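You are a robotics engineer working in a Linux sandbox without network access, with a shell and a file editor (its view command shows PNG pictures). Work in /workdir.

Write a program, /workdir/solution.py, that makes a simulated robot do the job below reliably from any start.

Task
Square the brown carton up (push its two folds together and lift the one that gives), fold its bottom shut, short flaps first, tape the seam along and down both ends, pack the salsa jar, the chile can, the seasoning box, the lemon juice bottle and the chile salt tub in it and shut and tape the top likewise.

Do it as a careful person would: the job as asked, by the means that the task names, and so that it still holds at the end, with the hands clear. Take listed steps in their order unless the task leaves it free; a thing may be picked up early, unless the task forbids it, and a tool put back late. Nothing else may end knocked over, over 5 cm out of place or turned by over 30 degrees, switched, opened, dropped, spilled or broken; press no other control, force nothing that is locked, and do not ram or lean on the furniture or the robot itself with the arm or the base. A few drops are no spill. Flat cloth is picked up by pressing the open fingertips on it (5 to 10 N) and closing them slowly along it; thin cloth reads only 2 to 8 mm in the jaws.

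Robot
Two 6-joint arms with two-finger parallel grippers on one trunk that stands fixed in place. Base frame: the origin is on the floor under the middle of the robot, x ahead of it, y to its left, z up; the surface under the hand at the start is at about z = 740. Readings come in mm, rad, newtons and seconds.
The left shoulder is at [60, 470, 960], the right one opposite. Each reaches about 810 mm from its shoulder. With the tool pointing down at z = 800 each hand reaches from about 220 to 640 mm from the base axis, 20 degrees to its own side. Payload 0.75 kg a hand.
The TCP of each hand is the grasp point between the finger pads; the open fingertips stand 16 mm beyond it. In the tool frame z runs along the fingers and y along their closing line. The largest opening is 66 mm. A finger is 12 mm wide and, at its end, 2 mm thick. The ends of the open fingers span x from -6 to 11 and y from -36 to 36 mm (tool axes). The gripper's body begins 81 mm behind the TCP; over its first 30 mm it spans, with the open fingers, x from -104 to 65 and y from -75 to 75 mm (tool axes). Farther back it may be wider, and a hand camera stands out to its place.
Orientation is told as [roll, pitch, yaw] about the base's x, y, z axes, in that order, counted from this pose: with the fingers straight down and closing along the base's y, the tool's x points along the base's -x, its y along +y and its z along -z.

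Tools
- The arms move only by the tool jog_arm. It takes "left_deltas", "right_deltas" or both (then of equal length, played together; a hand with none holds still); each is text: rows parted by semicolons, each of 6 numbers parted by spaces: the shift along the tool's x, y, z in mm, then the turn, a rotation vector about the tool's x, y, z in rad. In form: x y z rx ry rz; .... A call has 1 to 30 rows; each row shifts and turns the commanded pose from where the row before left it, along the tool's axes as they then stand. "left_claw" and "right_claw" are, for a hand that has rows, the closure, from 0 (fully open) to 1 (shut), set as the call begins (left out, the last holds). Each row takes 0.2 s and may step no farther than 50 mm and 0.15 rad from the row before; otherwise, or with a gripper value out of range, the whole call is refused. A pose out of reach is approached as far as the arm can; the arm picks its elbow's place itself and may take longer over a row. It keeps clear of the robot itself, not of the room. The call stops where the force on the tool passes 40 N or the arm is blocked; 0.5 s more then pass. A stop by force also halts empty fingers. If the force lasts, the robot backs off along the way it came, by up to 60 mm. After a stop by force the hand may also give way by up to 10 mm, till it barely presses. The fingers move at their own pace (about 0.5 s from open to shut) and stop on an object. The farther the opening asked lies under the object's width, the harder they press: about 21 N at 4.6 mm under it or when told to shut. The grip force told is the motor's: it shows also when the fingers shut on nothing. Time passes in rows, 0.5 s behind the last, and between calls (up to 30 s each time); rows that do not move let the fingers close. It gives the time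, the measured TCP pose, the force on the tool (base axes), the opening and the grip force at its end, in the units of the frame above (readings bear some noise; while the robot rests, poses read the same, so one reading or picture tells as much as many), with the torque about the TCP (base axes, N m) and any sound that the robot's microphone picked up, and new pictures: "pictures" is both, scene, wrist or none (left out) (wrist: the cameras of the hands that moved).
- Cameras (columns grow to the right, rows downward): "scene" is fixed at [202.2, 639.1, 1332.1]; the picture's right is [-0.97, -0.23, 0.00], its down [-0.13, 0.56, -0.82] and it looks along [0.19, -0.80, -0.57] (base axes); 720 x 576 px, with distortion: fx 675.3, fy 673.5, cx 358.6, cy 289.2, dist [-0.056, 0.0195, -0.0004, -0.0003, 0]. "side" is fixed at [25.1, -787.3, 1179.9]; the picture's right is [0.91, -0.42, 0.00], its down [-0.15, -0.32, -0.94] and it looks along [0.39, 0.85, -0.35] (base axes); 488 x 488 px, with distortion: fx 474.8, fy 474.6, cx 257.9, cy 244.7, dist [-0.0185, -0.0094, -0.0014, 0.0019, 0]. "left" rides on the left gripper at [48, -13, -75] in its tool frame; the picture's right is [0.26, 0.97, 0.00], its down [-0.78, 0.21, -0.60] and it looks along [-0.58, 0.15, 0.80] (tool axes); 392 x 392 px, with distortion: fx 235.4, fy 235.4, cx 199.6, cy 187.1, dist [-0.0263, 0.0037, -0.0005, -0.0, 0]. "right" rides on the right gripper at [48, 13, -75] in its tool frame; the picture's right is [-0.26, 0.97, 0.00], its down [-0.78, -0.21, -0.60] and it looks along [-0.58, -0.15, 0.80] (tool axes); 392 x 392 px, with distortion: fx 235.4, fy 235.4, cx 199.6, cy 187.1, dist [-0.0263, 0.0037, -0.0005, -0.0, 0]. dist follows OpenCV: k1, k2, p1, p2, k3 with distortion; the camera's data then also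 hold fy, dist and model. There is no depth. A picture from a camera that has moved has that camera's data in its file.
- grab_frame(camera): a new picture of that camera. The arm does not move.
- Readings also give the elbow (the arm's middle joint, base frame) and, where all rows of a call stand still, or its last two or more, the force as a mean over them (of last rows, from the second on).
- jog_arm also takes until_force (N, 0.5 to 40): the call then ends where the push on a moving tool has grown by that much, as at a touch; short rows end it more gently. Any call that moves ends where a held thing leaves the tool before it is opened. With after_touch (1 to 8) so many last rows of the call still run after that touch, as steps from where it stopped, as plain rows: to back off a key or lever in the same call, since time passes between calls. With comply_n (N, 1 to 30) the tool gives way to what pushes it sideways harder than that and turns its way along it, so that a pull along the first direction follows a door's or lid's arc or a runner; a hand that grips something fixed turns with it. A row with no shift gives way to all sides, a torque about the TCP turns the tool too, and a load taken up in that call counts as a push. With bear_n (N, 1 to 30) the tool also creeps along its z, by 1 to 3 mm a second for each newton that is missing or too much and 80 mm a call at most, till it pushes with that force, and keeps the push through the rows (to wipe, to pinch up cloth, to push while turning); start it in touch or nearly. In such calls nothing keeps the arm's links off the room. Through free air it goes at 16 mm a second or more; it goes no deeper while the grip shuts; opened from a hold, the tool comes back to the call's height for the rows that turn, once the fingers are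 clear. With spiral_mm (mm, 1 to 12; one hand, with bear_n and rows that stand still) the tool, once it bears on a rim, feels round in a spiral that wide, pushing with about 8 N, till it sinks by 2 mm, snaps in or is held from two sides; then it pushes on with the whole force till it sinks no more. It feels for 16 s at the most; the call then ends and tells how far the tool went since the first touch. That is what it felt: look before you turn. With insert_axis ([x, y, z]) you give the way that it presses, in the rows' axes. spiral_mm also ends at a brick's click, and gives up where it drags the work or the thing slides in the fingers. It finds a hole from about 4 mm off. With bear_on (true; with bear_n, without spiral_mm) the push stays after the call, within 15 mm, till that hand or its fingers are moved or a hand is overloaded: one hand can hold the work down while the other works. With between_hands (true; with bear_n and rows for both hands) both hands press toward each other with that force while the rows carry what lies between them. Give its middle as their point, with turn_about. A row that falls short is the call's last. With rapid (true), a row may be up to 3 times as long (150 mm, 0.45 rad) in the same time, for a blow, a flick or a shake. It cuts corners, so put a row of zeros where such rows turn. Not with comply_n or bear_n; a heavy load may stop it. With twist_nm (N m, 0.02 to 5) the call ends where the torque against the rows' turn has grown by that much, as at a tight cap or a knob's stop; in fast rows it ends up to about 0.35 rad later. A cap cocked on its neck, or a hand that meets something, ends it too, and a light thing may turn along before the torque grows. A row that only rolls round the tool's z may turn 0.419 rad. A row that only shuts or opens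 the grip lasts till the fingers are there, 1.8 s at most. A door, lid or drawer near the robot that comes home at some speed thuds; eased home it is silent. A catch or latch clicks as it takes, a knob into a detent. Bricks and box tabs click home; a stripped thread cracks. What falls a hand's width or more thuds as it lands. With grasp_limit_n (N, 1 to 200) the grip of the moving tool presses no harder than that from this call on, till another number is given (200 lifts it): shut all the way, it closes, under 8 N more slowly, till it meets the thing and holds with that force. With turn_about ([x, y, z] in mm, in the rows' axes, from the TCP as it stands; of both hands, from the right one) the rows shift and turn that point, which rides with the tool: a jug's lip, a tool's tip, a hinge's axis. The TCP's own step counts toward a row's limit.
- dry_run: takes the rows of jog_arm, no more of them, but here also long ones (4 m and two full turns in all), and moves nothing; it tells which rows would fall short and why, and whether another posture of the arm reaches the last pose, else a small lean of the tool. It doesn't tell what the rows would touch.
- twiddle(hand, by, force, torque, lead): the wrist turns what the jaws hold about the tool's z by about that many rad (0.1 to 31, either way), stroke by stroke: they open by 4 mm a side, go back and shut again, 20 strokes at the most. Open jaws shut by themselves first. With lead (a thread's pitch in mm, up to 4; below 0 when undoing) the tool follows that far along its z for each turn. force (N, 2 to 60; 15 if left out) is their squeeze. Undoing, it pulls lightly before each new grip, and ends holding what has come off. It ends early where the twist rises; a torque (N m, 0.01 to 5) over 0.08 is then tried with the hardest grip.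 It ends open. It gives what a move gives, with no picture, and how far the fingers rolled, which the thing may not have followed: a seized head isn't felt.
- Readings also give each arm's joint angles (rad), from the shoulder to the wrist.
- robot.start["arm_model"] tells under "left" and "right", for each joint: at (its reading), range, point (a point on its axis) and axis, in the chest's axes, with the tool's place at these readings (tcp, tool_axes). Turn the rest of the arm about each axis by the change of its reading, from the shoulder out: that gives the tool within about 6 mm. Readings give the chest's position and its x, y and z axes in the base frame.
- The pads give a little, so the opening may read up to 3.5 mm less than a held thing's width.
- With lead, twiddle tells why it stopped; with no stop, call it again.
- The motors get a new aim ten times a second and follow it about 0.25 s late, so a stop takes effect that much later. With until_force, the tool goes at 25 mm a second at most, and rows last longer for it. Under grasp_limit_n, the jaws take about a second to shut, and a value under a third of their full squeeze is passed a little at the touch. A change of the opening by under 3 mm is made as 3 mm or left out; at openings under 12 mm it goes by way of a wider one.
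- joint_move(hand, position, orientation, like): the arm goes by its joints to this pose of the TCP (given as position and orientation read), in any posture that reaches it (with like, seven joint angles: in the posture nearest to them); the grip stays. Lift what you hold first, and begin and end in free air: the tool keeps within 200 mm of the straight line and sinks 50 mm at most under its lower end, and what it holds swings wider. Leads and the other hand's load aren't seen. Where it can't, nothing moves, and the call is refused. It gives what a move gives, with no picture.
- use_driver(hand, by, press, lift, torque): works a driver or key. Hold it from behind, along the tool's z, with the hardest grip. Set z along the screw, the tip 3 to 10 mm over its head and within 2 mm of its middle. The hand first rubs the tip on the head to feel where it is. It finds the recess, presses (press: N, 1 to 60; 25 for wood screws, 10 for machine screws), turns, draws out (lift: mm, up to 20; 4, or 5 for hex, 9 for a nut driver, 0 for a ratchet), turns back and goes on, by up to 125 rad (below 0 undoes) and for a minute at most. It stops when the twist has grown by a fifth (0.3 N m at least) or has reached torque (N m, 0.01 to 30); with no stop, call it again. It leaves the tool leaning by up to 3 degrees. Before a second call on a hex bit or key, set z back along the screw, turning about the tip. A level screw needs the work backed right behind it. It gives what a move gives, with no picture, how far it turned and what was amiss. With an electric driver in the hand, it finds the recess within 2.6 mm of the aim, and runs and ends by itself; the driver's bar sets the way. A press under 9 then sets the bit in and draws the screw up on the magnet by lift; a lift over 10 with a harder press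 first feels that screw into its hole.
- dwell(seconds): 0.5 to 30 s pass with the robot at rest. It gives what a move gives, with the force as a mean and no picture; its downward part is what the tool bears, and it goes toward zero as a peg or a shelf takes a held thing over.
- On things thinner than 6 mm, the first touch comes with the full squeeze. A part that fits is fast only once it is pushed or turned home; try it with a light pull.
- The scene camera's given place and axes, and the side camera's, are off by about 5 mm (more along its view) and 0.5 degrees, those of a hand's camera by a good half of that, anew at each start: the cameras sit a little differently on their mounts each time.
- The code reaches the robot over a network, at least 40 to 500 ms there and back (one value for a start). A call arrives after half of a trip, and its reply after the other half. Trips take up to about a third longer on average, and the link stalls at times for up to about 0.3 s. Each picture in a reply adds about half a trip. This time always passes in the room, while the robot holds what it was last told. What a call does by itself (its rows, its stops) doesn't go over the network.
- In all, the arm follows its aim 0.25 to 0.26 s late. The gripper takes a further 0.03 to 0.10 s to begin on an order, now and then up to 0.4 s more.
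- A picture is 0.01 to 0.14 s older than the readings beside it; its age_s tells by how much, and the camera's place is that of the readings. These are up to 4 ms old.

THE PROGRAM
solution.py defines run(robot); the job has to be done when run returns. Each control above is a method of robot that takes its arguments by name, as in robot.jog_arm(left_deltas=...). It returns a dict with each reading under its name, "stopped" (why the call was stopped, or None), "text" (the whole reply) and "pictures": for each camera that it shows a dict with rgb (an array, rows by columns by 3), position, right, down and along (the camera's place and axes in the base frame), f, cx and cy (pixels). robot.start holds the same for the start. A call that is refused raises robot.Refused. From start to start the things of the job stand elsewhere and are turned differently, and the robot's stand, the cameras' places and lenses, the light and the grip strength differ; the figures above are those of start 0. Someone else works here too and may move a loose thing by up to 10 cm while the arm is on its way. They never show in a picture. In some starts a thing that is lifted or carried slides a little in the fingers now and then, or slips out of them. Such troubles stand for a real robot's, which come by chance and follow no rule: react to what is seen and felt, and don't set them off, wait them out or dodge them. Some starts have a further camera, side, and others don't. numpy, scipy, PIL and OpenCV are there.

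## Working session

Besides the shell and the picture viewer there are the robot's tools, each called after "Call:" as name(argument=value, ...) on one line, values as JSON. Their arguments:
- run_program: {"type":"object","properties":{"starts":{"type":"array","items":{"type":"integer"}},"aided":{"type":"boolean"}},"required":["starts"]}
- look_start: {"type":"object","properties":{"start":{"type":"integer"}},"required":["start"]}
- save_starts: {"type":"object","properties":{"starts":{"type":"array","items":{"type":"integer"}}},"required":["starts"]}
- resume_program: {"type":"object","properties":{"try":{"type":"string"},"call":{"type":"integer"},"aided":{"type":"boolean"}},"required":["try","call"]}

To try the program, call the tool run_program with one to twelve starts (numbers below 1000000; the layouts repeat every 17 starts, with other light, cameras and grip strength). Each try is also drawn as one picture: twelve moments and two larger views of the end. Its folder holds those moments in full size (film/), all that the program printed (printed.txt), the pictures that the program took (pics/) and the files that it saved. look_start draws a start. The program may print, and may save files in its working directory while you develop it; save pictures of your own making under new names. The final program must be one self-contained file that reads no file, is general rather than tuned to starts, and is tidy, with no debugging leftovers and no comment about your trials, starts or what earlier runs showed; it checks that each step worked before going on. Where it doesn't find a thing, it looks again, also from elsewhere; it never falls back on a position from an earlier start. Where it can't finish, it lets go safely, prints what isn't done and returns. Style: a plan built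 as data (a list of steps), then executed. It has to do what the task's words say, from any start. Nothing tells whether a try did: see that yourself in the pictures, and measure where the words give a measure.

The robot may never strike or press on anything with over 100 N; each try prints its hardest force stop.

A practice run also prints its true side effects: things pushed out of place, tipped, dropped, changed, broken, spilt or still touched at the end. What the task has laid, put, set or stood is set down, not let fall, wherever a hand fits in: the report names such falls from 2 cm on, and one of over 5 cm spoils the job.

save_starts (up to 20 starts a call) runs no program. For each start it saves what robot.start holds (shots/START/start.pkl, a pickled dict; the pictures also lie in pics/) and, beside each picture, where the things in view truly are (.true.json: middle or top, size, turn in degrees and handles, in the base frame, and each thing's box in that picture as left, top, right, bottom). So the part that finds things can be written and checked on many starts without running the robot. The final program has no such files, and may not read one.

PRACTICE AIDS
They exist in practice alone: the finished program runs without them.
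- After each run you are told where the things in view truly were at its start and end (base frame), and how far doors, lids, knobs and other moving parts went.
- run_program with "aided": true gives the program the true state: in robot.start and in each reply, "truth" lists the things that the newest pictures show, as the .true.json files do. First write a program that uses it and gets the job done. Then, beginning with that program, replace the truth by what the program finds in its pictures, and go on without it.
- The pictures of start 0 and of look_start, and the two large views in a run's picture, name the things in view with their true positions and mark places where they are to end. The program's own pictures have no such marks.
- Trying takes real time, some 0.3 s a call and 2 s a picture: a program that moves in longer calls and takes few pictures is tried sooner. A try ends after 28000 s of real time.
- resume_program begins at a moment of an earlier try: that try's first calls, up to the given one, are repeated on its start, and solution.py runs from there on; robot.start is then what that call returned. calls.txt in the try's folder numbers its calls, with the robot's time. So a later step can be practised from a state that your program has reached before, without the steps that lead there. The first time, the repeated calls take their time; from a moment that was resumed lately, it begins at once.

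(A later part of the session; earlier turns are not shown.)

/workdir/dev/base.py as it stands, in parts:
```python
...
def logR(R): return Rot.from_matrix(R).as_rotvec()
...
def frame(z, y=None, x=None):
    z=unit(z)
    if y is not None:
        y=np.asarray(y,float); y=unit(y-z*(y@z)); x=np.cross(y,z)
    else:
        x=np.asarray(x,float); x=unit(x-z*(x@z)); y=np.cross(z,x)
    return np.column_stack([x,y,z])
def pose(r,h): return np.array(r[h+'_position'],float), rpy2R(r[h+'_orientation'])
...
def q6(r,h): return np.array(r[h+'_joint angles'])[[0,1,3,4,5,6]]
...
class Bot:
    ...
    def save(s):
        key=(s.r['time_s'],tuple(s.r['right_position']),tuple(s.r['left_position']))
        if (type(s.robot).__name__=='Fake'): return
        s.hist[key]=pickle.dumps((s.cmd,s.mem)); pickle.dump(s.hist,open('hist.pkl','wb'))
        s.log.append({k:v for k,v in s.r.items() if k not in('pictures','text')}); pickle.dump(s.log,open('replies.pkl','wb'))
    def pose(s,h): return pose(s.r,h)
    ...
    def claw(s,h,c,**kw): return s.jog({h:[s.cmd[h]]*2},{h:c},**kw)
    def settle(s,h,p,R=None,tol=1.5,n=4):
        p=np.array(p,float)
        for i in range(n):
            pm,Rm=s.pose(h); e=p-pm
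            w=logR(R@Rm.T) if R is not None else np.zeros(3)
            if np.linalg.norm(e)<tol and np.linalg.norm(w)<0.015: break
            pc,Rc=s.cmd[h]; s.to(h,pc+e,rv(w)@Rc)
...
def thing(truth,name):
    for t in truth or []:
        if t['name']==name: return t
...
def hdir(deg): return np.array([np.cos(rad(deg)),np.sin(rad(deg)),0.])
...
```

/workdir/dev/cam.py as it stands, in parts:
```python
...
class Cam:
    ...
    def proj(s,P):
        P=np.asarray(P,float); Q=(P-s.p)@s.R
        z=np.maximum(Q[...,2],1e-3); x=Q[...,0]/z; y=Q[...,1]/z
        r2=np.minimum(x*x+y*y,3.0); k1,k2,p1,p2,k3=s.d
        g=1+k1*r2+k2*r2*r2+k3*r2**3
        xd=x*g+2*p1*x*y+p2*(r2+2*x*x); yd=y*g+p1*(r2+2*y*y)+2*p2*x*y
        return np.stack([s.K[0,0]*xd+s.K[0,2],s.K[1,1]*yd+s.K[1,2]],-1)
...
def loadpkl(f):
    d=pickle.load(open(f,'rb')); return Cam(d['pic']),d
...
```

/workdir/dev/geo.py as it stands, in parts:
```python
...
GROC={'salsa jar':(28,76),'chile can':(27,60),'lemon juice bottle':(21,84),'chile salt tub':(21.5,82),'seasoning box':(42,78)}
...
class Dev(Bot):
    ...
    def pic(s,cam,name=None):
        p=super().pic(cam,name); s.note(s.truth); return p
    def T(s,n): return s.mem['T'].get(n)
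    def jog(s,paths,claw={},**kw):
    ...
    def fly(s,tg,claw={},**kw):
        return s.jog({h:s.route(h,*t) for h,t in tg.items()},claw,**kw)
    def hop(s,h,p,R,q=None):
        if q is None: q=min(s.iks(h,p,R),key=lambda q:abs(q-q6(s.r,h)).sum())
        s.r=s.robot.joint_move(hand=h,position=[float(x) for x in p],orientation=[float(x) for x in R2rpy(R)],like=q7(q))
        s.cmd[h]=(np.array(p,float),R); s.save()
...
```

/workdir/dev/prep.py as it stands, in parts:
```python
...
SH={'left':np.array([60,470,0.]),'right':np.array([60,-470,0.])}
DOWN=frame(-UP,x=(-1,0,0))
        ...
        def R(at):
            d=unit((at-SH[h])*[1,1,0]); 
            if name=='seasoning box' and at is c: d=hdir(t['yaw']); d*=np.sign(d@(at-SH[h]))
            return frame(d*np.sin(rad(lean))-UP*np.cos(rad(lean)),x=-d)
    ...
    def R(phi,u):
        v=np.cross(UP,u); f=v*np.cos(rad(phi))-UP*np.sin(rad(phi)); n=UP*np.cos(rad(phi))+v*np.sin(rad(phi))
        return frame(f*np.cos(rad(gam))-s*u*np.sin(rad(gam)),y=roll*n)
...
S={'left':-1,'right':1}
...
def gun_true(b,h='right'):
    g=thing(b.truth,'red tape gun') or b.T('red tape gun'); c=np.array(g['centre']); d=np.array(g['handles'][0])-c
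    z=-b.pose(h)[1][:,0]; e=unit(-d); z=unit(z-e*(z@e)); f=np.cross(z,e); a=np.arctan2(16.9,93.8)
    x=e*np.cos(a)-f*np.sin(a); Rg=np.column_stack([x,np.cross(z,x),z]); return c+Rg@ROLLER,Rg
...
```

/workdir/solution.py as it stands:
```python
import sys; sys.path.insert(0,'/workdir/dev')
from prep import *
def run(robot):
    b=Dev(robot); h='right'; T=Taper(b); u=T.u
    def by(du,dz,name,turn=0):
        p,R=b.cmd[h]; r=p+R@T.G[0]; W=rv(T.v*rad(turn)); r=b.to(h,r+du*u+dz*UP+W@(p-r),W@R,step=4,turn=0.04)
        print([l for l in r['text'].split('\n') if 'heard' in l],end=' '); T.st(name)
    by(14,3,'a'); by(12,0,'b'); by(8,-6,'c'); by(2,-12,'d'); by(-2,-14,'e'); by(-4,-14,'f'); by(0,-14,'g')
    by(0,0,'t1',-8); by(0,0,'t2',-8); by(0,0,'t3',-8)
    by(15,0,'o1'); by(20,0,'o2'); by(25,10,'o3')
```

View /tmp/m.png

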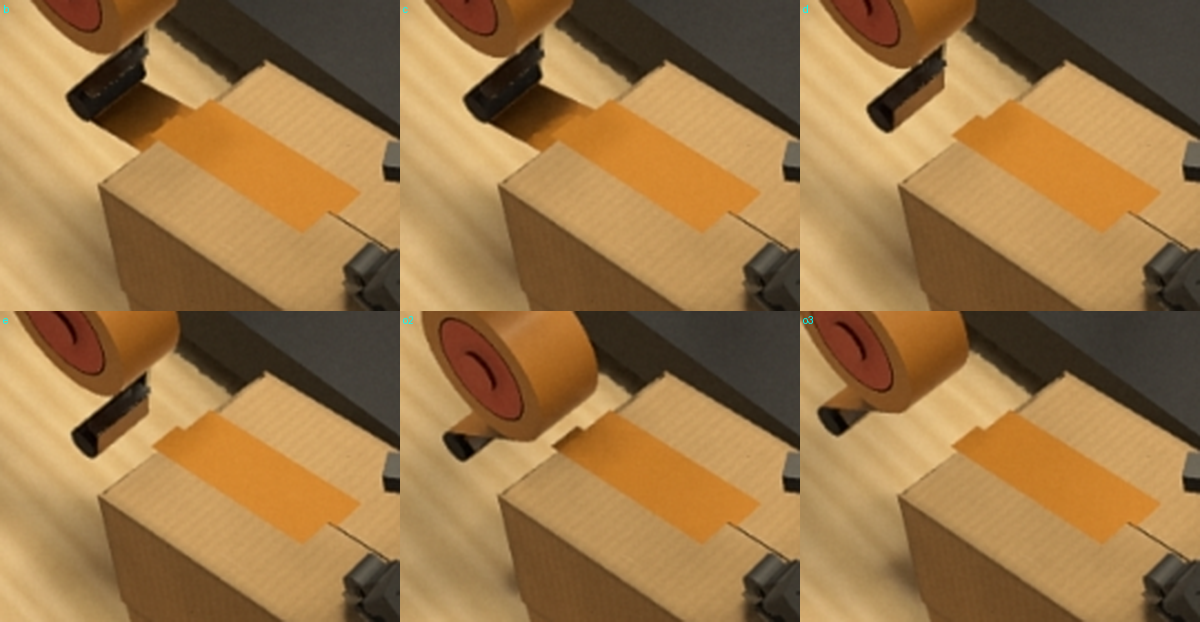

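View /workdir/runs/065_start7/film.png

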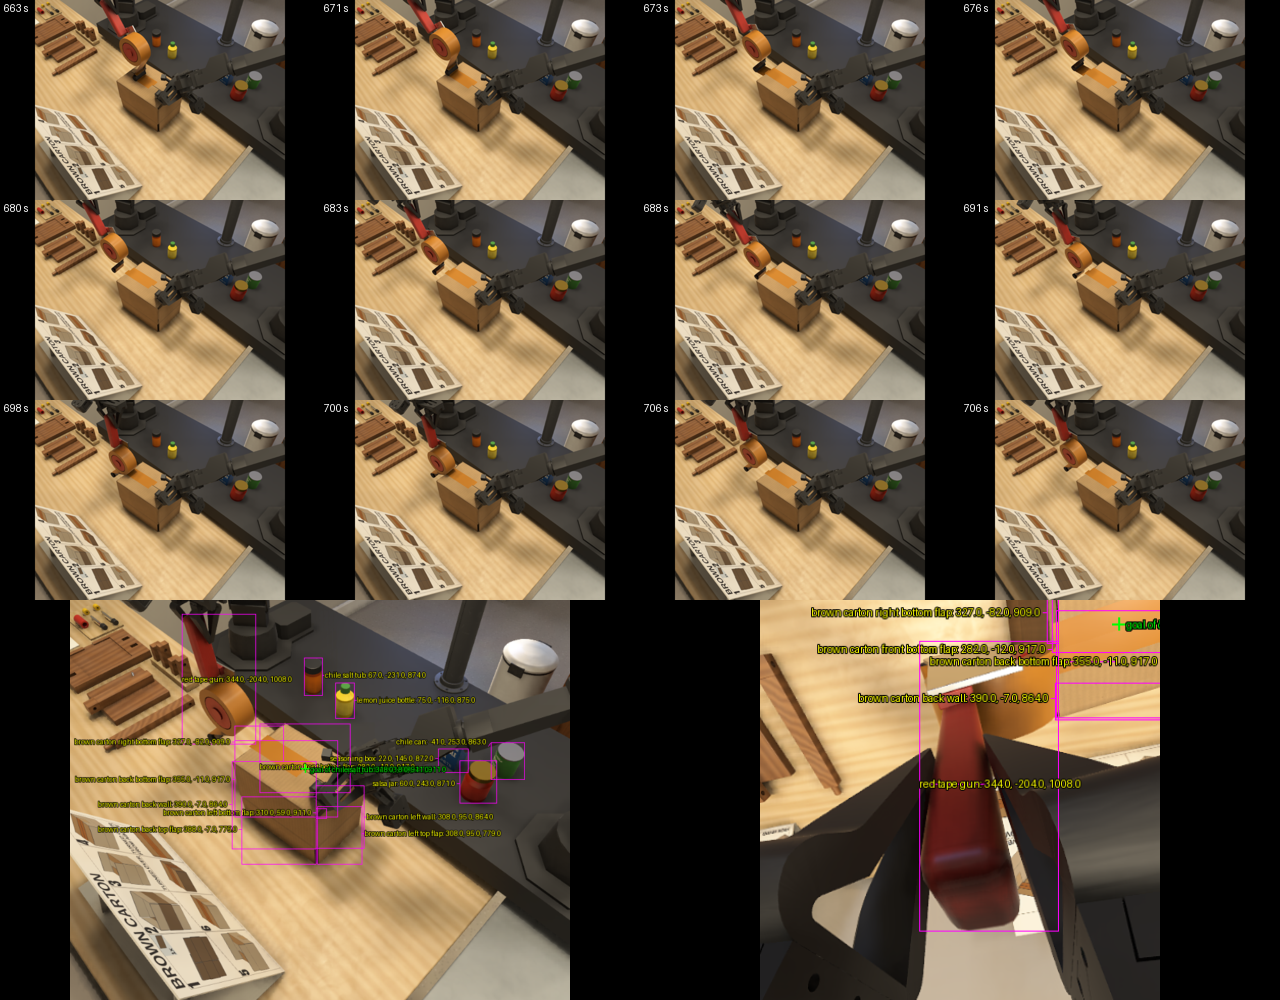

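```bash
cd /workdir; cat dev/cam.py; ls runs/063_start7/*.pkl runs/064_start7/*.pkl runs/062_start7/*.pkl; python3 - <<'E'
import pickle,sys
sys.path.insert(0,'dev')
from prep import *
for f in ['runs/065_start7/c.pkl','runs/065_start7/o3.pkl']:
    d=pickle.load(open(f,'rb')); print(thing(d['truth'],'red tape gun')); print(pose(d['r'],'right'))
import json
print([t for t in json.load(open('shots/7/pics/000_scene.true.json')) if 'gun' in t['name']] if os.path.exists('shots/7/pics/000_scene.true.json') else os.listdir('shots/7/pics'))
E
```

```text
import numpy as np, cv2, pickle, json
from PIL import Image
from scipy.spatial.transform import Rotation as Rot
class Cam:
    def __init__(s,pic):
        s.rgb=pic.get('rgb'); s.p=np.array(pic['position'],float)
        M=np.column_stack([pic['right'],pic['down'],pic['along']]); u,_,vt=np.linalg.svd(M); s.R=u@vt
        s.K=np.array([[pic['f'],0,pic['cx']],[0,pic.get('fy',pic['f']),pic['cy']],[0,0,1.]])
        s.d=np.array(pic.get('dist',np.zeros(5)),float)
    def proj(s,P):
        P=np.asarray(P,float); Q=(P-s.p)@s.R
        z=np.maximum(Q[...,2],1e-3); x=Q[...,0]/z; y=Q[...,1]/z
        r2=np.minimum(x*x+y*y,3.0); k1,k2,p1,p2,k3=s.d
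        g=1+k1*r2+k2*r2*r2+k3*r2**3
        xd=x*g+2*p1*x*y+p2*(r2+2*x*x); yd=y*g+p1*(r2+2*y*y)+2*p2*x*y
        return np.stack([s.K[0,0]*xd+s.K[0,2],s.K[1,1]*yd+s.K[1,2]],-1)
    def ray(s,uv):
        uv=np.asarray(uv,float); n=cv2.undistortPoints(uv.reshape(-1,1,2),s.K,s.d).reshape(uv.shape)
        d=np.concatenate([n,np.ones(n.shape[:-1]+(1,))],-1)@s.R.T
        return d/np.linalg.norm(d,axis=-1,keepdims=True)
    def atz(s,uv,z):
        d=s.ray(uv); return s.p+d*((z-s.p[2])/d[...,2])[...,None]
    def ortho(s,x0,x1,y0,y1,z,res=1.0):
        """rows: x descending; columns: y descending (view from above, robot at bottom)"""
        X,Y=np.meshgrid(np.arange(x1,x0,-res),np.arange(y1,y0,-res),indexing='ij')
        uv=s.proj(np.stack([X,Y,np.full_like(X,z)],-1)).astype(np.float32)
        return cv2.remap(s.rgb,uv[...,0],uv[...,1],cv2.INTER_CUBIC)
def loadpkl(f):
    d=pickle.load(open(f,'rb')); return Cam(d['pic']),d
def loadpng(f):
    j=json.load(open(f[:-4]+'.json')); j['rgb']=np.array(Image.open(f).convert('RGB')); return Cam(j)
def grid(img,x0,x1,y0,y1,res,stepmm=20):
    img=img.copy()
    for x in range(int(np.ceil(x0/stepmm))*stepmm,int(x1),stepmm):
        r=int(round((x1-x)/res)); ov=img.copy(); cv2.line(ov,(0,r),(img.shape[1],r),(0,255,255),1); img=cv2.addWeighted(ov,.3,img,.7,0); cv2.putText(img,str(x),(0,r),0,.35,(0,0,255))
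    for y in range(int(np.ceil(y0/stepmm))*stepmm,int(y1),stepmm):
        c=int(round((y1-y)/res)); ov=img.copy(); cv2.line(ov,(c,0),(c,img.shape[0]),(0,255,255),1); img=cv2.addWeighted(ov,.3,img,.7,0); cv2.putText(img,str(y),(c,10),0,.35,(0,0,255))
    return img
runs/062_start7/a60.pkl
runs/062_start7/a75.pkl
runs/062_start7/grip.pkl
runs/062_start7/hand.pkl
runs/062_start7/hist.pkl
runs/062_start7/l14.pkl
runs/062_start7/l9.pkl
runs/062_start7/replies.pkl
runs/062_start7/side.pkl
runs/062_start7/t.pkl
runs/062_start7/up.pkl
runs/063_start7/a.pkl
runs/063_start7/a_s.pkl
runs/063_start7/hist.pkl
runs/063_start7/replies.pkl
runs/063_start7/u35.pkl
runs/063_start7/u60.pkl
runs/063_start7/u60_s.pkl
runs/063_start7/u90.pkl
runs/063_start7/u90_s.pkl
runs/063_start7/z910.pkl
runs/064_start7/hand.pkl
runs/064_start7/hist.pkl
runs/064_start7/n-12.pkl
runs/064_start7/n-20.pkl
runs/064_start7/n-28.pkl
runs/064_start7/o135.pkl
runs/064_start7/replies.pkl
runs/064_start7/u104.pkl
runs/064_start7/u114.pkl
runs/064_start7/u116.pkl
runs/064_start7/u119.pkl
runs/064_start7/u80.pkl
runs/064_start7/z860.pkl
runs/064_start7/z875.pkl
{'name': 'red tape gun', 'centre': [338.0, -214.0, 1035.0], 'size': [307.0, 125.0, 58.0], 'yaw': 103.0, 'tilt': 93, 'foot_top_z': [868.0, 1202.0], 'handles': [[347.0, -266.0, 1114.0]]}
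(array([ 339.1, -268.1, 1136.3]), array([[-1.  , -0.07, -0.05],
       [-0.09,  0.84,  0.54],
       [ 0.01,  0.54, -0.84]]))
{'name': 'red tape gun', 'centre': [344.0, -204.0, 1008.0], 'size': [307.0, 125.0, 58.0], 'yaw': 122.0, 'tilt': 92, 'foot_top_z': [850.0, 1165.0], 'handles': [[349.0, -226.0, 1100.0]]}
(array([ 335.1, -217.5, 1120.2]), array([[-1.  , -0.1 , -0.01],
       [-0.1 ,  0.98,  0.16],
       [-0.01,  0.16, -0.99]]))Traceback (most recent call last):
  File "<stdin>", line 7, in <module>
TypeError: string indices must be integers, not 'str'
```

```bash
cd /workdir; cat > /tmp/o.py <<'E'
import pickle,sys
sys.path.insert(0,'dev')
from prep import *
from cam import *
class B: pass
ims=[]
for f in sys.argv[1:]:
    cam,d=loadpkl(f); b=B(); b.truth=d['truth']; b.pose=lambda h:pose(d['r'],h); b.T=lambda n:None
    r,Rg=gun_true(b); c=np.array(thing(b.truth,'red tape gun')['centre'])
    im=cv2.resize(cam.rgb,None,fx=3,fy=3,interpolation=cv2.INTER_CUBIC); a=np.linspace(0,6.283,40)
    def pl(P,col): cv2.polylines(im,[(cam.proj(P)*3+1).round().astype(np.int32)],False,col,1)
    for z in(-25,25):
        pl(c+np.c_[141.5+12*np.cos(a),-50.5+12*np.sin(a),0*a+z]@Rg.T,(0,255,255))
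        pl(c+np.c_[36+54*np.cos(a),8.5+54*np.sin(a),0*a+z]@Rg.T,(0,255,0))
    pl(c+np.array([[-153,-27,0],[-25,-27,0],[-25,-7,0],[-153,-7,0],[-153,-27,0]])@Rg.T,(255,255,0))
    m=(cam.proj(c+Rg@[40,0,0])*3).astype(int); im=np.pad(im,((400,400),(400,400),(0,0)))
    ims.append(im[m[1]+400-330:m[1]+400+400,m[0]+400-280:m[0]+400+280])
Image.fromarray(np.hstack(ims)).save('/tmp/m.png')
E
python3 /tmp/o.py runs/065_start7/c.pkl runs/063_start7/u90_s.pkl
```

```text
(no output)
```

View /tmp/m.png

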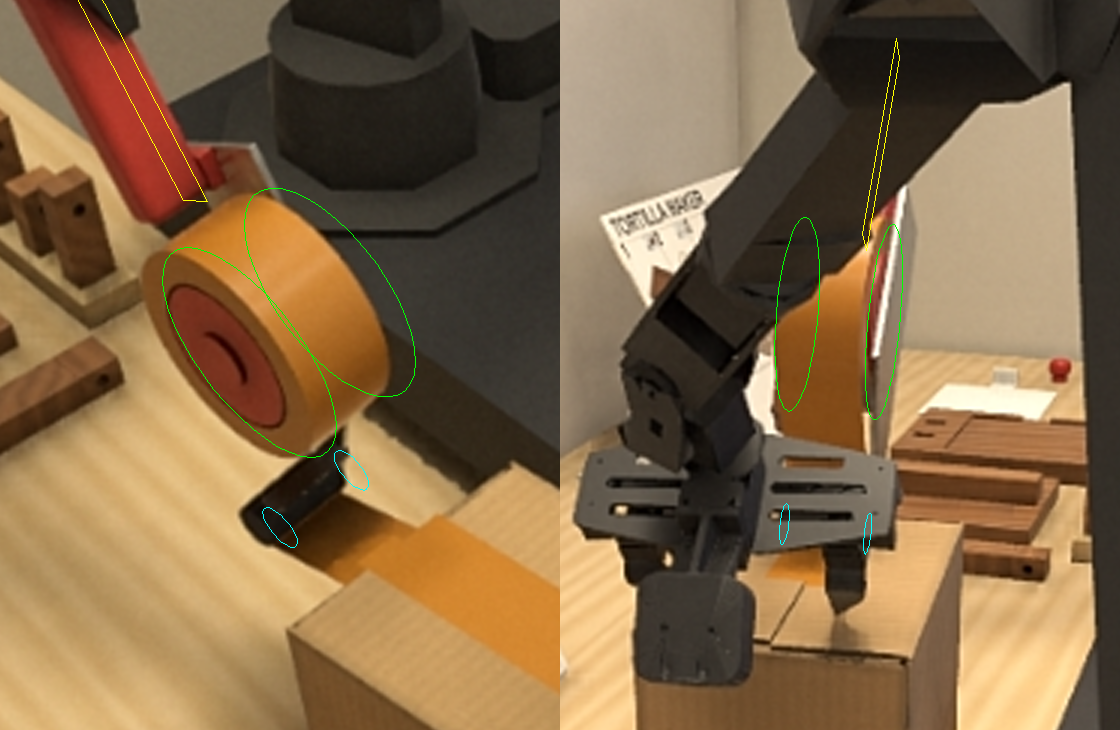

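```bash
cd /workdir; python3 - <<'E'
import pickle,numpy as np
np.set_printoptions(precision=4,suppress=True,linewidth=200)
for s in (7,3):
    st=pickle.load(open(f'shots/{s}/start.pkl','rb'))
    print(st['chest position'],st['chest axes'])
    for h in('left','right'):
        m=st['arm_model'][h]
        for k,v in m.items(): print(h,k,v)
        print(st[h+'_position'],st[h+'_orientation'],st[h+'_joint angles'])
print([k for k in st]); print({k:v for k,v in st['pictures']['left'].items() if k!='rgb'})
E
cat dev/fake.py; grep -l "friction\|calib" runs/*/solution.py | head; for d in runs/*; do [ -f $d/replies.pkl ] && echo -n "$(basename $d) "; done
```

```text
[0.1, 0.1, 959.8] [[1.0, 0.0, 0.0], [0.0, 1.0, 0.0], [0.0, 0.0, 1.0]]
left at [0.67876, 0.00279, 0.0, 1.53798, 0.00192, 1.61617, 0.67632]
left range [[-3.05433, 3.05433], [-1.81514, 1.22173], [0.0, 0.0], [0.03491, 3.10669], [-3.05433, 3.05433], [-1.8326, 2.19911], [-3.05433, 3.05433]]
left point [[60.0, 470.0, -48.0], [60.0, 470.0, 0.0], [60.0, 470.0, 0.0], [107.0, 432.1, 299.8], [262.6, 306.6, 305.8], [340.4, 243.8, 308.8], [339.0, 244.7, 204.1]]
left axis [[0.0, 0.0, -1.0], [0.6279, 0.7783, 0.0], [0.0, 0.0, 0.0], [0.6279, 0.7783, 0.0], [-0.778, 0.6276, -0.03], [0.6279, 0.7783, -0.0019], [0.0131, -0.0082, 0.9999]]
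left slides [False, False, False, False, False, False, False]
left tcp [337.8, 245.5, 109.1]
left tool_axes [[-0.9999, 0.0017, 0.0123], [0.0018, 1.0, 0.0082], [-0.0123, 0.0082, -0.9999]]
[338.0, 245.5, 1069.1] [0.009, 0.012, -0.002] [0.679, 0.003, 0.0, 1.538, 0.002, 1.616, 0.675]
right at [0.94806, 0.47543, 0.0, 1.17705, 0.00192, 1.50762, 0.94091]
right range [[-3.05433, 3.05433], [-1.81514, 1.22173], [0.0, 0.0], [0.03491, 3.10669], [-3.05433, 3.05433], [-1.8326, 2.19911], [-3.05433, 3.05433]]
right point [[60.0, -470.0, -48.1], [60.0, -470.0, 0.0], [60.0, -470.0, 0.0], [171.0, -315.5, 239.5], [287.2, -153.6, 223.2], [345.4, -72.6, 215.0], [344.1, -74.1, 110.3]]
right axis [[0.0, 0.0, 1.0], [-0.8123, 0.5833, 0.0], [0.0, 0.0, 0.0], [-0.8123, 0.5833, 0.0], [0.5814, 0.8096, -0.0815], [-0.8122, 0.5834, 0.0019], [-0.0122, -0.0138, -0.9998]]
right slides [False, False, False, False, False, False, False]
right tcp [343.0, -75.4, 15.3]
right tool_axes [[-0.9999, -0.0062, 0.0115], [-0.0063, 0.9999, -0.0138], [-0.0114, -0.0138, -0.9998]]
[342.9, -75.3, 975.2] [-0.014, 0.012, 0.007] [0.948, 0.475, 0.0, 1.176, 0.002, 1.508, 0.941]
[0.1, -0.1, 960.1] [[1.0, 0.0, 0.0], [0.0, 1.0, 0.0], [0.0, 0.0, 1.0]]
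left at [0.86219, 0.0185, 0.0, 1.41913, -0.0007, 1.71967, 0.85888]
left range [[-3.05433, 3.05433], [-1.81514, 1.22173], [0.0, 0.0], [0.03491, 3.10669], [-3.05433, 3.05433], [-1.8326, 2.19911], [-3.05433, 3.05433]]
left point [[60.0, 470.0, -48.0], [60.0, 470.0, 0.0], [60.0, 470.0, 0.0], [102.4, 420.6, 298.8], [231.4, 270.1, 325.4], [295.9, 194.8, 338.7], [294.8, 196.1, 234.0]]
left axis [[0.0, 0.0, -1.0], [0.7593, 0.6508, 0.0], [0.0, 0.0, 0.0], [0.7593, 0.6508, 0.0], [-0.645, 0.7526, -0.1329], [0.7592, 0.6508, 0.0006], [0.0097, -0.0123, 0.9999]]
left slides [False, False, False, False, False, False, False]
left tcp [294.0, 197.3, 139.0]
left tool_axes [[-1.0, 0.0024, 0.0089], [0.0025, 0.9999, 0.0122], [-0.0089, 0.0122, -0.9999]]
[294.1, 197.5, 1099.1] [0.012, 0.009, -0.002] [0.862, 0.019, 0.0, 1.419, 0.0, 1.719, 0.859]
right at [1.06901, 0.35709, 0.0, 1.10183, -0.00087, 1.69873, 1.06413]
right range [[-3.05433, 3.05433], [-1.81514, 1.22173], [0.0, 0.0], [0.03491, 3.10669], [-3.05433, 3.05433], [-1.8326, 2.19911], [-3.05433, 3.05433]]
right point [[60.0, -470.0, -48.1], [60.0, -470.0, 0.0], [60.0, -470.0, 0.0], [137.3, -329.2, 260.3], [232.9, -154.9, 282.6], [280.7, -67.8, 293.8], [280.0, -69.3, 189.1]]
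right axis [[0.0, 0.0, 1.0], [-0.8767, 0.481, 0.0], [0.0, 0.0, 0.0], [-0.8767, 0.481, 0.0], [0.478, 0.8712, 0.1118], [-0.8767, 0.4811, -0.0009], [-0.0069, -0.0144, -0.9999]]
right slides [False, False, False, False, False, False, False]
right tcp [279.4, -70.7, 94.1]
right tool_axes [[-1.0, -0.0038, 0.0061], [-0.0039, 0.9999, -0.0143], [-0.0061, -0.0143, -0.9999]]
[279.3, -70.7, 1054.1] [-0.014, 0.007, 0.004] [1.068, 0.358, 0.0, 1.101, -0.002, 1.698, 1.065]
['stopped', 'text', 'time_s', 'left_position', 'left_orientation', 'left_wrist_force', 'left_ft_torque', 'left_finger_gap', 'left_gripper_force', 'left_joint angles', 'left_elbow', 'right_position', 'right_orientation', 'right_wrist_force', 'right_ft_torque', 'right_finger_gap', 'right_gripper_force', 'right_joint angles', 'right_elbow', 'chest position', 'chest axes', 'pictures', 'arm_model']
{'position': array([ 247.2,  183.1, 1174.1]), 'right': array([-0.2532,  0.9673,  0.0149]), 'down': array([0.7823, 0.1956, 0.5913]), 'along': array([ 0.5691,  0.1614, -0.8062]), 'f': 235.4, 'cx': 199.6, 'cy': 187.1, 'fy': 235.4, 'dist': array([-0.0263,  0.0037, -0.0005, -0.    ,  0.    ]), 'model': 'radial', 'age_s': 0.037}
"""kinematic stand-in: python3 dev/fake.py START  |  python3 dev/fake.py RUN TIME"""
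import sys,glob; sys.path.insert(0,'/workdir/dev'); sys.path.insert(0,'/workdir')
from geo import *
class Refused(Exception): pass
class Fake:
    fake=1; Refused=Refused
    def __init__(s,a):
        if len(a)==1:
            s.start=pickle.load(open(f'/workdir/shots/{a[0]}/start.pkl','rb'))
            T={}
            for f in glob.glob(f'/workdir/shots/{a[0]}/pics/*.true.json'): T.update({t['name']:t for t in json.load(open(f))['things']})
            s.truth=s.start['truth']=list(T.values()); st=s.start
        else:
            d=glob.glob(f'/workdir/runs/{a[0]}_*')[0]; L=pickle.load(open(d+'/replies.pkl','rb'))
            s.start=min(L,key=lambda r:abs(r['time_s']-float(a[1]))); st=pickle.load(open(f"/workdir/shots/{int(d.split('start')[1])%17}/start.pkl",'rb'))
            H=pickle.load(open(d+'/hist.pkl','rb')); ks=sorted(H); k=[k for k in ks if k[0]>=s.start['time_s']-0.01]
            s.truth=list(pickle.loads(H[k[min(1,len(k)-1)]])[1]['T'].values()); s.cmd0=pickle.loads(H[k[0]])[0]
        s.K={h:Kin(st['arm_model'][h],np.array(st['chest position'])) for h in('left','right')}
        s.r={k:v for k,v in s.start.items() if k!='pictures'}; s.cmd=getattr(s,'cmd0',None) or {h:pose(s.r,h) for h in s.K}
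    def put(s,h,q):
        p,R=s.cmd[h]; s.r[h+'_position']=list(p); s.r[h+'_orientation']=list(R2rpy(R)); s.r[h+'_joint angles']=q7(q); s.r['stopped']=None; s.r['text']=''
    def jog_arm(s,**k):
        for h in s.K:
            if h+'_deltas' in k:
                p,R=s.cmd[h]; q=q6(s.r,h)
                for row in k[h+'_deltas'].split(';'):
                    v=np.array(row.split(),float); p=p+R@v[:3]; R=R@rv(v[3:]); q,e=s.K[h].ik(p,R,q,15)
                    assert np.linalg.norm(v[:3])<=50.01 and np.linalg.norm(v[3:])<=0.1501,v
                s.cmd[h]=(p,R); s.put(h,q)
                if h+'_claw' in k: s.r[h+'_finger_gap']=66*(1-k[h+'_claw'])
        return dict(s.r)
    def joint_move(s,hand,position,orientation,like):
        s.cmd[hand]=(np.array(position),rpy2R(orientation)); s.put(hand,np.array(like)[[0,1,3,4,5,6]]); return dict(s.r)
    def dwell(s,seconds): return dict(s.r)
    def grab_frame(s,camera): return dict(s.r,truth=s.truth,pictures={camera:{}})
import solution, base, builtins
base.Bot.show=lambda s,tag='': print(tag.split()[0] if tag else '',end=' ')
solution.run(Fake(sys.argv[1:]))
031_start7 032_start7 033_start7 034_start7 035_start7 036_start7 037_start7 038_start7 039_start7 040_start7 041_start7 042_start20 042_start7 043_start7 044_start7 045_start7 046_start7 047_start7 048_start7 049_start7 050_start7 051_start7 052_start7 053_start7 054_start7 055_start7 056_start7 057_start7 058_start7 059_start7 060_start7 062_start7 063_start7 064_start7 065_start7 
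```

```bash
mkdir -p /workdir/src && cd /workdir && cat > src/a_math.py <<'E'
import itertools

import cv2
import numpy as np
from scipy.spatial.transform import Rotation

UP = np.array([0.0, 0.0, 1.0])
AHEAD = np.array([1.0, 0.0, 0.0])
HANDS = ('left', 'right')
SIDE = {'left': -1, 'right': 1}
OTHER = {'left': 'right', 'right': 'left'}
TOOL_AT_REST = np.diag([-1.0, 1.0, -1.0])


class Trouble(Exception):
    """A step did not work."""


def rad(degrees):
    return np.radians(degrees)


def unit(v):
    v = np.asarray(v, float)
    return v / np.linalg.norm(v)


def norm(v):
    return float(np.linalg.norm(v))


def cross(a, b):
    return np.array([a[1] * b[2] - a[2] * b[1], a[2] * b[0] - a[0] * b[2], a[0] * b[1] - a[1] * b[0]])


def turn(vector):
    """Rotation matrix of a rotation vector."""
    return cv2.Rodrigues(np.asarray(vector, float))[0]


def turn_of(matrix):
    """Rotation vector of a rotation matrix."""
    return Rotation.from_matrix(matrix).as_rotvec()


def about(axis, angle):
    """Rotation matrix about the x, y or z axis (0, 1, 2)."""
    c, s = np.cos(angle), np.sin(angle)
    i, j = (axis + 1) % 3, (axis + 2) % 3
    m = np.eye(3)
    m[i, i], m[i, j], m[j, i], m[j, j] = c, -s, s, c
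    return m


def heading(degrees):
    return np.array([np.cos(rad(degrees)), np.sin(rad(degrees)), 0.0])


def mix(a, b, degrees):
    """The direction that lies so many degrees from a toward b."""
    return np.cos(rad(degrees)) * np.asarray(a) + np.sin(rad(degrees)) * np.asarray(b)


def wrap(degrees, period=360):
    return (degrees + period / 2) % period - period / 2


def axes(z, x=None, y=None):
    """Axes with this z, and with x or y as near to the given one as can be."""
    z = unit(z)
    if x is None:
        x = cross(y, z)
    x = unit(x - z * np.dot(x, z))
    return np.column_stack([x, cross(z, x), z])


def line(a, b, step=30.0, swing=0.1, count=None):
    """Poses from a (left out) to b, evenly spaced."""
    w = turn_of(a[1].T @ b[1])
    count = count or max(1, int(np.ceil(max(norm(b[0] - a[0]) / step, norm(w) / swing))))
    return [(a[0] + (b[0] - a[0]) * k / count, a[1] @ turn(w * k / count)) for k in range(1, count + 1)]
E
cat > src/b_kin.py <<'E'
class Linkage:
    """Geometry of one arm: waist, shoulder, elbow, forearm roll, wrist pitch and wrist roll."""
    UPPER = np.array([59.55, 0.0, 300.0])
    FORE = 300.0
    HAND = 199.8
    FLANGE = np.array([[0.0, 0.0, 1.0], [0.0, 1.0, 0.0], [-1.0, 0.0, 0.0]])
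    JOINTS = [0, 1, 3, 4, 5, 6]

    def __init__(self, hand, start):
        model = start['arm_model'][hand]
        self.side = SIDE[hand]
        self.shoulder = np.array(model['point'][1]) + np.round(start['chest position'])
        self.limits = np.array(model['range'])[self.JOINTS]

    def links(self, q):
        """Elbow, wrist, TCP and tool axes."""
        upper = about(2, self.side * q[0]) @ about(1, q[1])
        elbow = self.shoulder + upper @ self.UPPER
        fore = upper @ about(1, q[2] - np.pi / 2)
        wrist = elbow + fore[:, 0] * self.FORE
        tool = fore @ about(0, self.side * q[3]) @ about(1, q[4]) @ about(0, self.side * q[5]) @ self.FLANGE
        return elbow, wrist, wrist + tool[:, 2] * self.HAND, tool

    def pose(self, q):
        return self.links(q)[2:]

    def postures(self, pose):
        """The joint angles that give a pose, whatever the limits: none, or one for each way of the wrist."""
        w = pose[0] - self.HAND * pose[1][:, 2] - self.shoulder
        span, upper = norm(w), norm(self.UPPER)
        if not 120 < span < upper + self.FORE - 0.5:
            return []
        slope = np.arctan2(np.hypot(w[0], w[1]), w[2])
        first = slope - np.arccos((upper ** 2 + span ** 2 - self.FORE ** 2) / (2 * upper * span))
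        second = slope + np.arccos((self.FORE ** 2 + span ** 2 - upper ** 2) / (2 * self.FORE * span))
        waist, lift = np.arctan2(w[1], w[0]), first - np.arctan2(self.UPPER[0], self.UPPER[2])
        m = (about(2, waist) @ about(1, second - np.pi / 2)).T @ pose[1] @ self.FLANGE.T
        return [np.array([self.side * waist, lift, second - lift, self.side * np.arctan2(s * m[1, 0], -s * m[2, 0]),
                          s * np.arccos(np.clip(m[0, 0], -1, 1)), self.side * np.arctan2(s * m[0, 1], s * m[0, 2])])
                for s in (1, -1)]

    def nearest(self, pose, q):
        """The joint angles for a pose that lie nearest to q, or None."""
        found = [q + wrap(other - q, 2 * np.pi) for other in self.postures(pose)]
        return min(found, key=lambda other: np.abs(other - q).sum()) if found else None

    def room(self, q):
        """How far (rad) a posture is from the limits, the stretched elbow and the straight wrist."""
        return min((q - self.limits[:, 0]).min(), (self.limits[:, 1] - q).min(), abs(q[4]), q[2] - 0.2)
E
cat > /tmp/t.py <<'E'
exec(open('/workdir/src/a_math.py').read()); exec(open('/workdir/src/b_kin.py').read())
import pickle
np.set_printoptions(precision=4,suppress=True,linewidth=200)
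for s in range(0,17,2):
    st=pickle.load(open(f'/workdir/shots/{s}/start.pkl','rb'))
    for h in HANDS:
        K=Linkage(h,st); m=st['arm_model'][h]; q=np.array(m['at'])[K.JOINTS]; p,R=K.pose(q)
        print(s,h,K.shoulder,p-np.array(m['tcp'])-[0,0,960],turn_of(R.T@np.array(m['tool_axes']).T),abs(K.nearest((p,R),q+.1)-q).max().round(6))
L=pickle.load(open('/workdir/runs/055_start7/replies.pkl','rb'))
for r in L[::6]:
    K=Linkage('right',st); q=np.array(r['right_joint angles'])[K.JOINTS]; p,R=K.pose(q); print(p-r['right_position'],turn_of(R.T@Rotation.from_euler('xyz',r['right_orientation']).as_matrix()@TOOL_AT_REST))
E
python3 /tmp/t.py
```

```text
0 left [ 60. 470. 960.] [-0.0048  0.0208 -0.0906] [ 0.     -0.0007 -0.0007] 0.0
0 right [  60. -470.  960.] [-0.1031  0.0262 -0.0271] [-0.     -0.0007  0.0008] 0.0
2 left [ 60. 470. 960.] [-0.097   0.0093 -0.1052] [ 0.     -0.0009 -0.0008] 0.0
2 right [  60. -470.  960.] [-0.0664  0.001  -0.1068] [-0.0001 -0.0008  0.0008] 0.0
4 left [ 60. 470. 960.] [-0.02    0.0756 -0.062 ] [ 0.     -0.0009 -0.0007] 0.0
4 right [  60. -470.  960.] [-0.0943 -0.0097 -0.1137] [ 0.     -0.0009  0.0008] 0.0
6 left [ 60. 470. 960.] [-0.1383 -0.0334  0.0045] [ 0.     -0.0007 -0.0009] 0.0
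6 right [  60. -470.  960.] [-0.0341 -0.0318 -0.0191] [-0.     -0.0007  0.0009] 0.0
8 left [ 60. 470. 960.] [-0.1502 -0.0356  0.0226] [-0.     -0.0008 -0.0008] 0.0
8 right [  60. -470.  960.] [-0.091   0.0082  0.0074] [ 0.0001 -0.0007  0.0007] 0.0
10 left [ 60. 470. 960.] [ 0.0035 -0.0237 -0.0722] [-0.0001 -0.0007 -0.0006] 0.0
10 right [  60. -470.  960.] [-0.1157 -0.0039 -0.0391] [ 0.     -0.0007  0.0009] 0.0
12 left [ 60. 470. 960.] [-0.1103  0.0681 -0.1043] [ 0.0001 -0.0009 -0.0008] 0.0
12 right [  60. -470.  960.] [-0.0039 -0.0501 -0.0934] [-0.0001 -0.0008  0.0007] 0.0
14 left [ 60. 470. 960.] [-0.0574 -0.0337 -0.0659] [ 0.     -0.0007 -0.0008] 0.0
14 right [  60. -470.  960.] [-0.0627  0.0107 -0.0192] [ 0.     -0.0008  0.0009] 0.0
16 left [ 60. 470. 960.] [-0.0278  0.0317 -0.029 ] [-0.     -0.0007 -0.0007] 0.0
16 right [  60. -470.  960.] [-0.0409 -0.0286 -0.0766] [ 0.0001 -0.0008  0.0007] 0.0
[-0.099  -0.1517 -0.05  ] [-0.0011 -0.0017  0.0004]
[-0.2501 -0.0406  0.0013] [ 0.0002 -0.0002  0.0008]
[-0.0229 -0.0662 -0.3132] [ 0.0002 -0.0011 -0.0006]
[-0.0772 -0.0151  0.0595] [ 0.0007 -0.0011  0.0031]
```

```bash
cd /workdir && cat > solution.py <<'E'
import sys; sys.path.insert(0,'/workdir/dev')
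from prep import *
import types
K=types.ModuleType('K'); exec(open('/workdir/src/a_math.py').read()+open('/workdir/src/b_kin.py').read(),K.__dict__)
def run(robot):
    b=Dev(robot); b.pic('scene'); b.pic('side'); b.mem['skip']=list(GROC); rng=np.random.default_rng(1); D=[]
    for h,name in(('left','seasoning box'),('right','lemon juice bottle')):
        L=K.Linkage(h,robot.start); lean=0 if h=='left' else 15
        for k in range(2):
            t=b.T(name); c=np.array(t['centre']); top=t['foot_top_z'][1]; d=unit((c-SH[h])*[1,1,0])
            if name=='seasoning box': e=hdir(t['yaw']); d=e*np.sign(e@d)
            Rg=frame(d*np.sin(rad(lean))-UP*np.cos(rad(lean)),x=-d); g=np.r_[c[:2],top-(22 if 'lemon' not in name else 40)]
            b.fly({h:(np.r_[g[:2],890],Rg)},{h:0}); b.to(h,g+55*UP); b.settle(h,g+55*UP,Rg,tol=2,n=1); b.pic(h)
            if np.linalg.norm(b.T(name)['centre']-c)<3: break
        b.by(h,(0,0,-55),step=15); b.claw(h,1); b.by(h,(0,0,200)); b.hop(h,*b.cmd[h]); home=b.cmd[h]; qh=q6(b.r,h); q=L.nearest(home,qh); n=0
        while n<36:
            q2=np.array([rng.uniform(.4,1.25),rng.uniform(-.3,1.0),rng.uniform(.6,2.0),rng.uniform(-1.6,1.6),rng.uniform(.4,2.0),rng.uniform(-2.5,2.5)])
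            if n%3: q2=q+rng.uniform(-.12,.12,6)
            path=[q+(q2-q)*k/m for m in [max(3,int(abs(q2-q).max()/.05)+1)] for k in range(1,m+1)]; P=[L.pose(x) for x in path]
            if any(p[2]<900 or not 250<p[0]<480 or abs(p[1]+S[h]*120)>170 or R[2,2]>-0.25 for p,R in P) or P[-1][0][2]>1050 or L.room(q2)<.2: continue
            if max(np.linalg.norm(logR(a[1].T@c_[1])) for a,c_ in zip([L.pose(q)]+P,P))>.148: continue
            Bot.jog(b,{h:P}); r=b.r; b.pic(h); n+=1
            D.append(dict(h=h,q0=q,q=q2,read=L.nearest(b.pose(h),q2),t=thing(b.truth,name),gap=r[h+'_finger_gap'])); q=q2
        b.hop(h,*home,qh); b.by(h,(0,0,-195),step=15); b.claw(h,0); b.by(h,(0,0,150)); b.fly({h:((250,-S[h]*330,1000),DOWN)})
        pickle.dump(D,open('D.pkl','wb'))
E
python3 dev/fake.py 7 | tail -5
```

```text
Still running in the background as job /tmp/bash_jobs.1000/5fc96dda5145 (pid 7366).
```

Call:
run_program(starts=[7,24], aided=true)

```text
start 7: the simulator could not run this start; take another

start 24: the simulator could not run this start; take another
```

```bash
kill -- -$(cat /tmp/bash_jobs.1000/5fc96dda5145/pid) 2>/dev/null; cd /workdir; ls runs | tail -3; ls -la runs/$(ls runs | tail -1) | head; ps aux --sort=-%cpu | head -5 | cut -c1-200
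```

```text
065_start7
066_start24
066_start7
total 88
drwxr-xr-x  4 agent agent  4096 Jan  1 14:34 .
drwxr-xr-x 69 agent agent  4096 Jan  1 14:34 ..
drwxr-xr-x  2 agent agent  4096 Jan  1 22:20 .link
-rw-r--r--  1 agent agent 37630 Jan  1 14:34 hist.pkl
drwxr-xr-x  2 agent agent  4096 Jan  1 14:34 pics
-rw-r--r--  1 agent agent     0 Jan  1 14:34 printed.txt
-rw-r--r--  1 agent agent 27111 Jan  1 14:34 replies.pkl
-rw-r--r--  1 agent agent  2047 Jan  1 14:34 solution.py
USER       PID %CPU %MEM    VSZ   RSS TTY      STAT START   TIME COMMAND
agent     7369 62.5  0.0      0     0 ?        Z    14:23 300:55 [python3.13] <defunct>
root         1  0.1  0.3  65248 13052 ?        S<Ll 03:01   2:17 /process_api --firecracker-init --addr 0.0.0.0:2024 --max-ws-buffer-size 32768 --block-local-connections --log-vsock-port 5002 --contro
root      7405  0.0  0.0      0     0 ?        I    22:20   0:00 [kworker/0:1-events]
```

```bash
cd /workdir
sed -i '1a import resource; resource.setrlimit(resource.RLIMIT_CPU,(400,400))' dev/base.py
python3 - <<'E'
s=open('solution.py').read()
s=s.replace("b.hop(h,*b.cmd[h]); home=b.cmd[h]; qh=q6(b.r,h); q=L.nearest(home,qh); n=0\n        while n<36:\n","home=b.cmd[h]; qh=q6(b.r,h); b.hop(h,np.array([330.,-S[h]*170,990]),DOWN); q=L.nearest(b.cmd[h],q6(b.r,h)); n=0\n        for tries in range(4000):\n            if n>=36: break\n")
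s=s.replace("P=[L.pose(x) for x in path]\n","p,R=L.pose(q2)\n            if not(900<p[2]<1050 and 250<p[0]<480 and abs(p[1]+S[h]*120)<170): continue\n            P=[L.pose(x) for x in path]\n")
s=s.replace("        pickle.dump(D","        print(h,n,tries); pickle.dump(D")
open('solution.py','w').write(s)
E
cd /tmp; time timeout 100 python3 /workdir/dev/fake.py 7 | tail -5
```

```text
left 36 166
right 36 248
real	0m2.006s
user	0m1.732s
sys	0m0.099s
```

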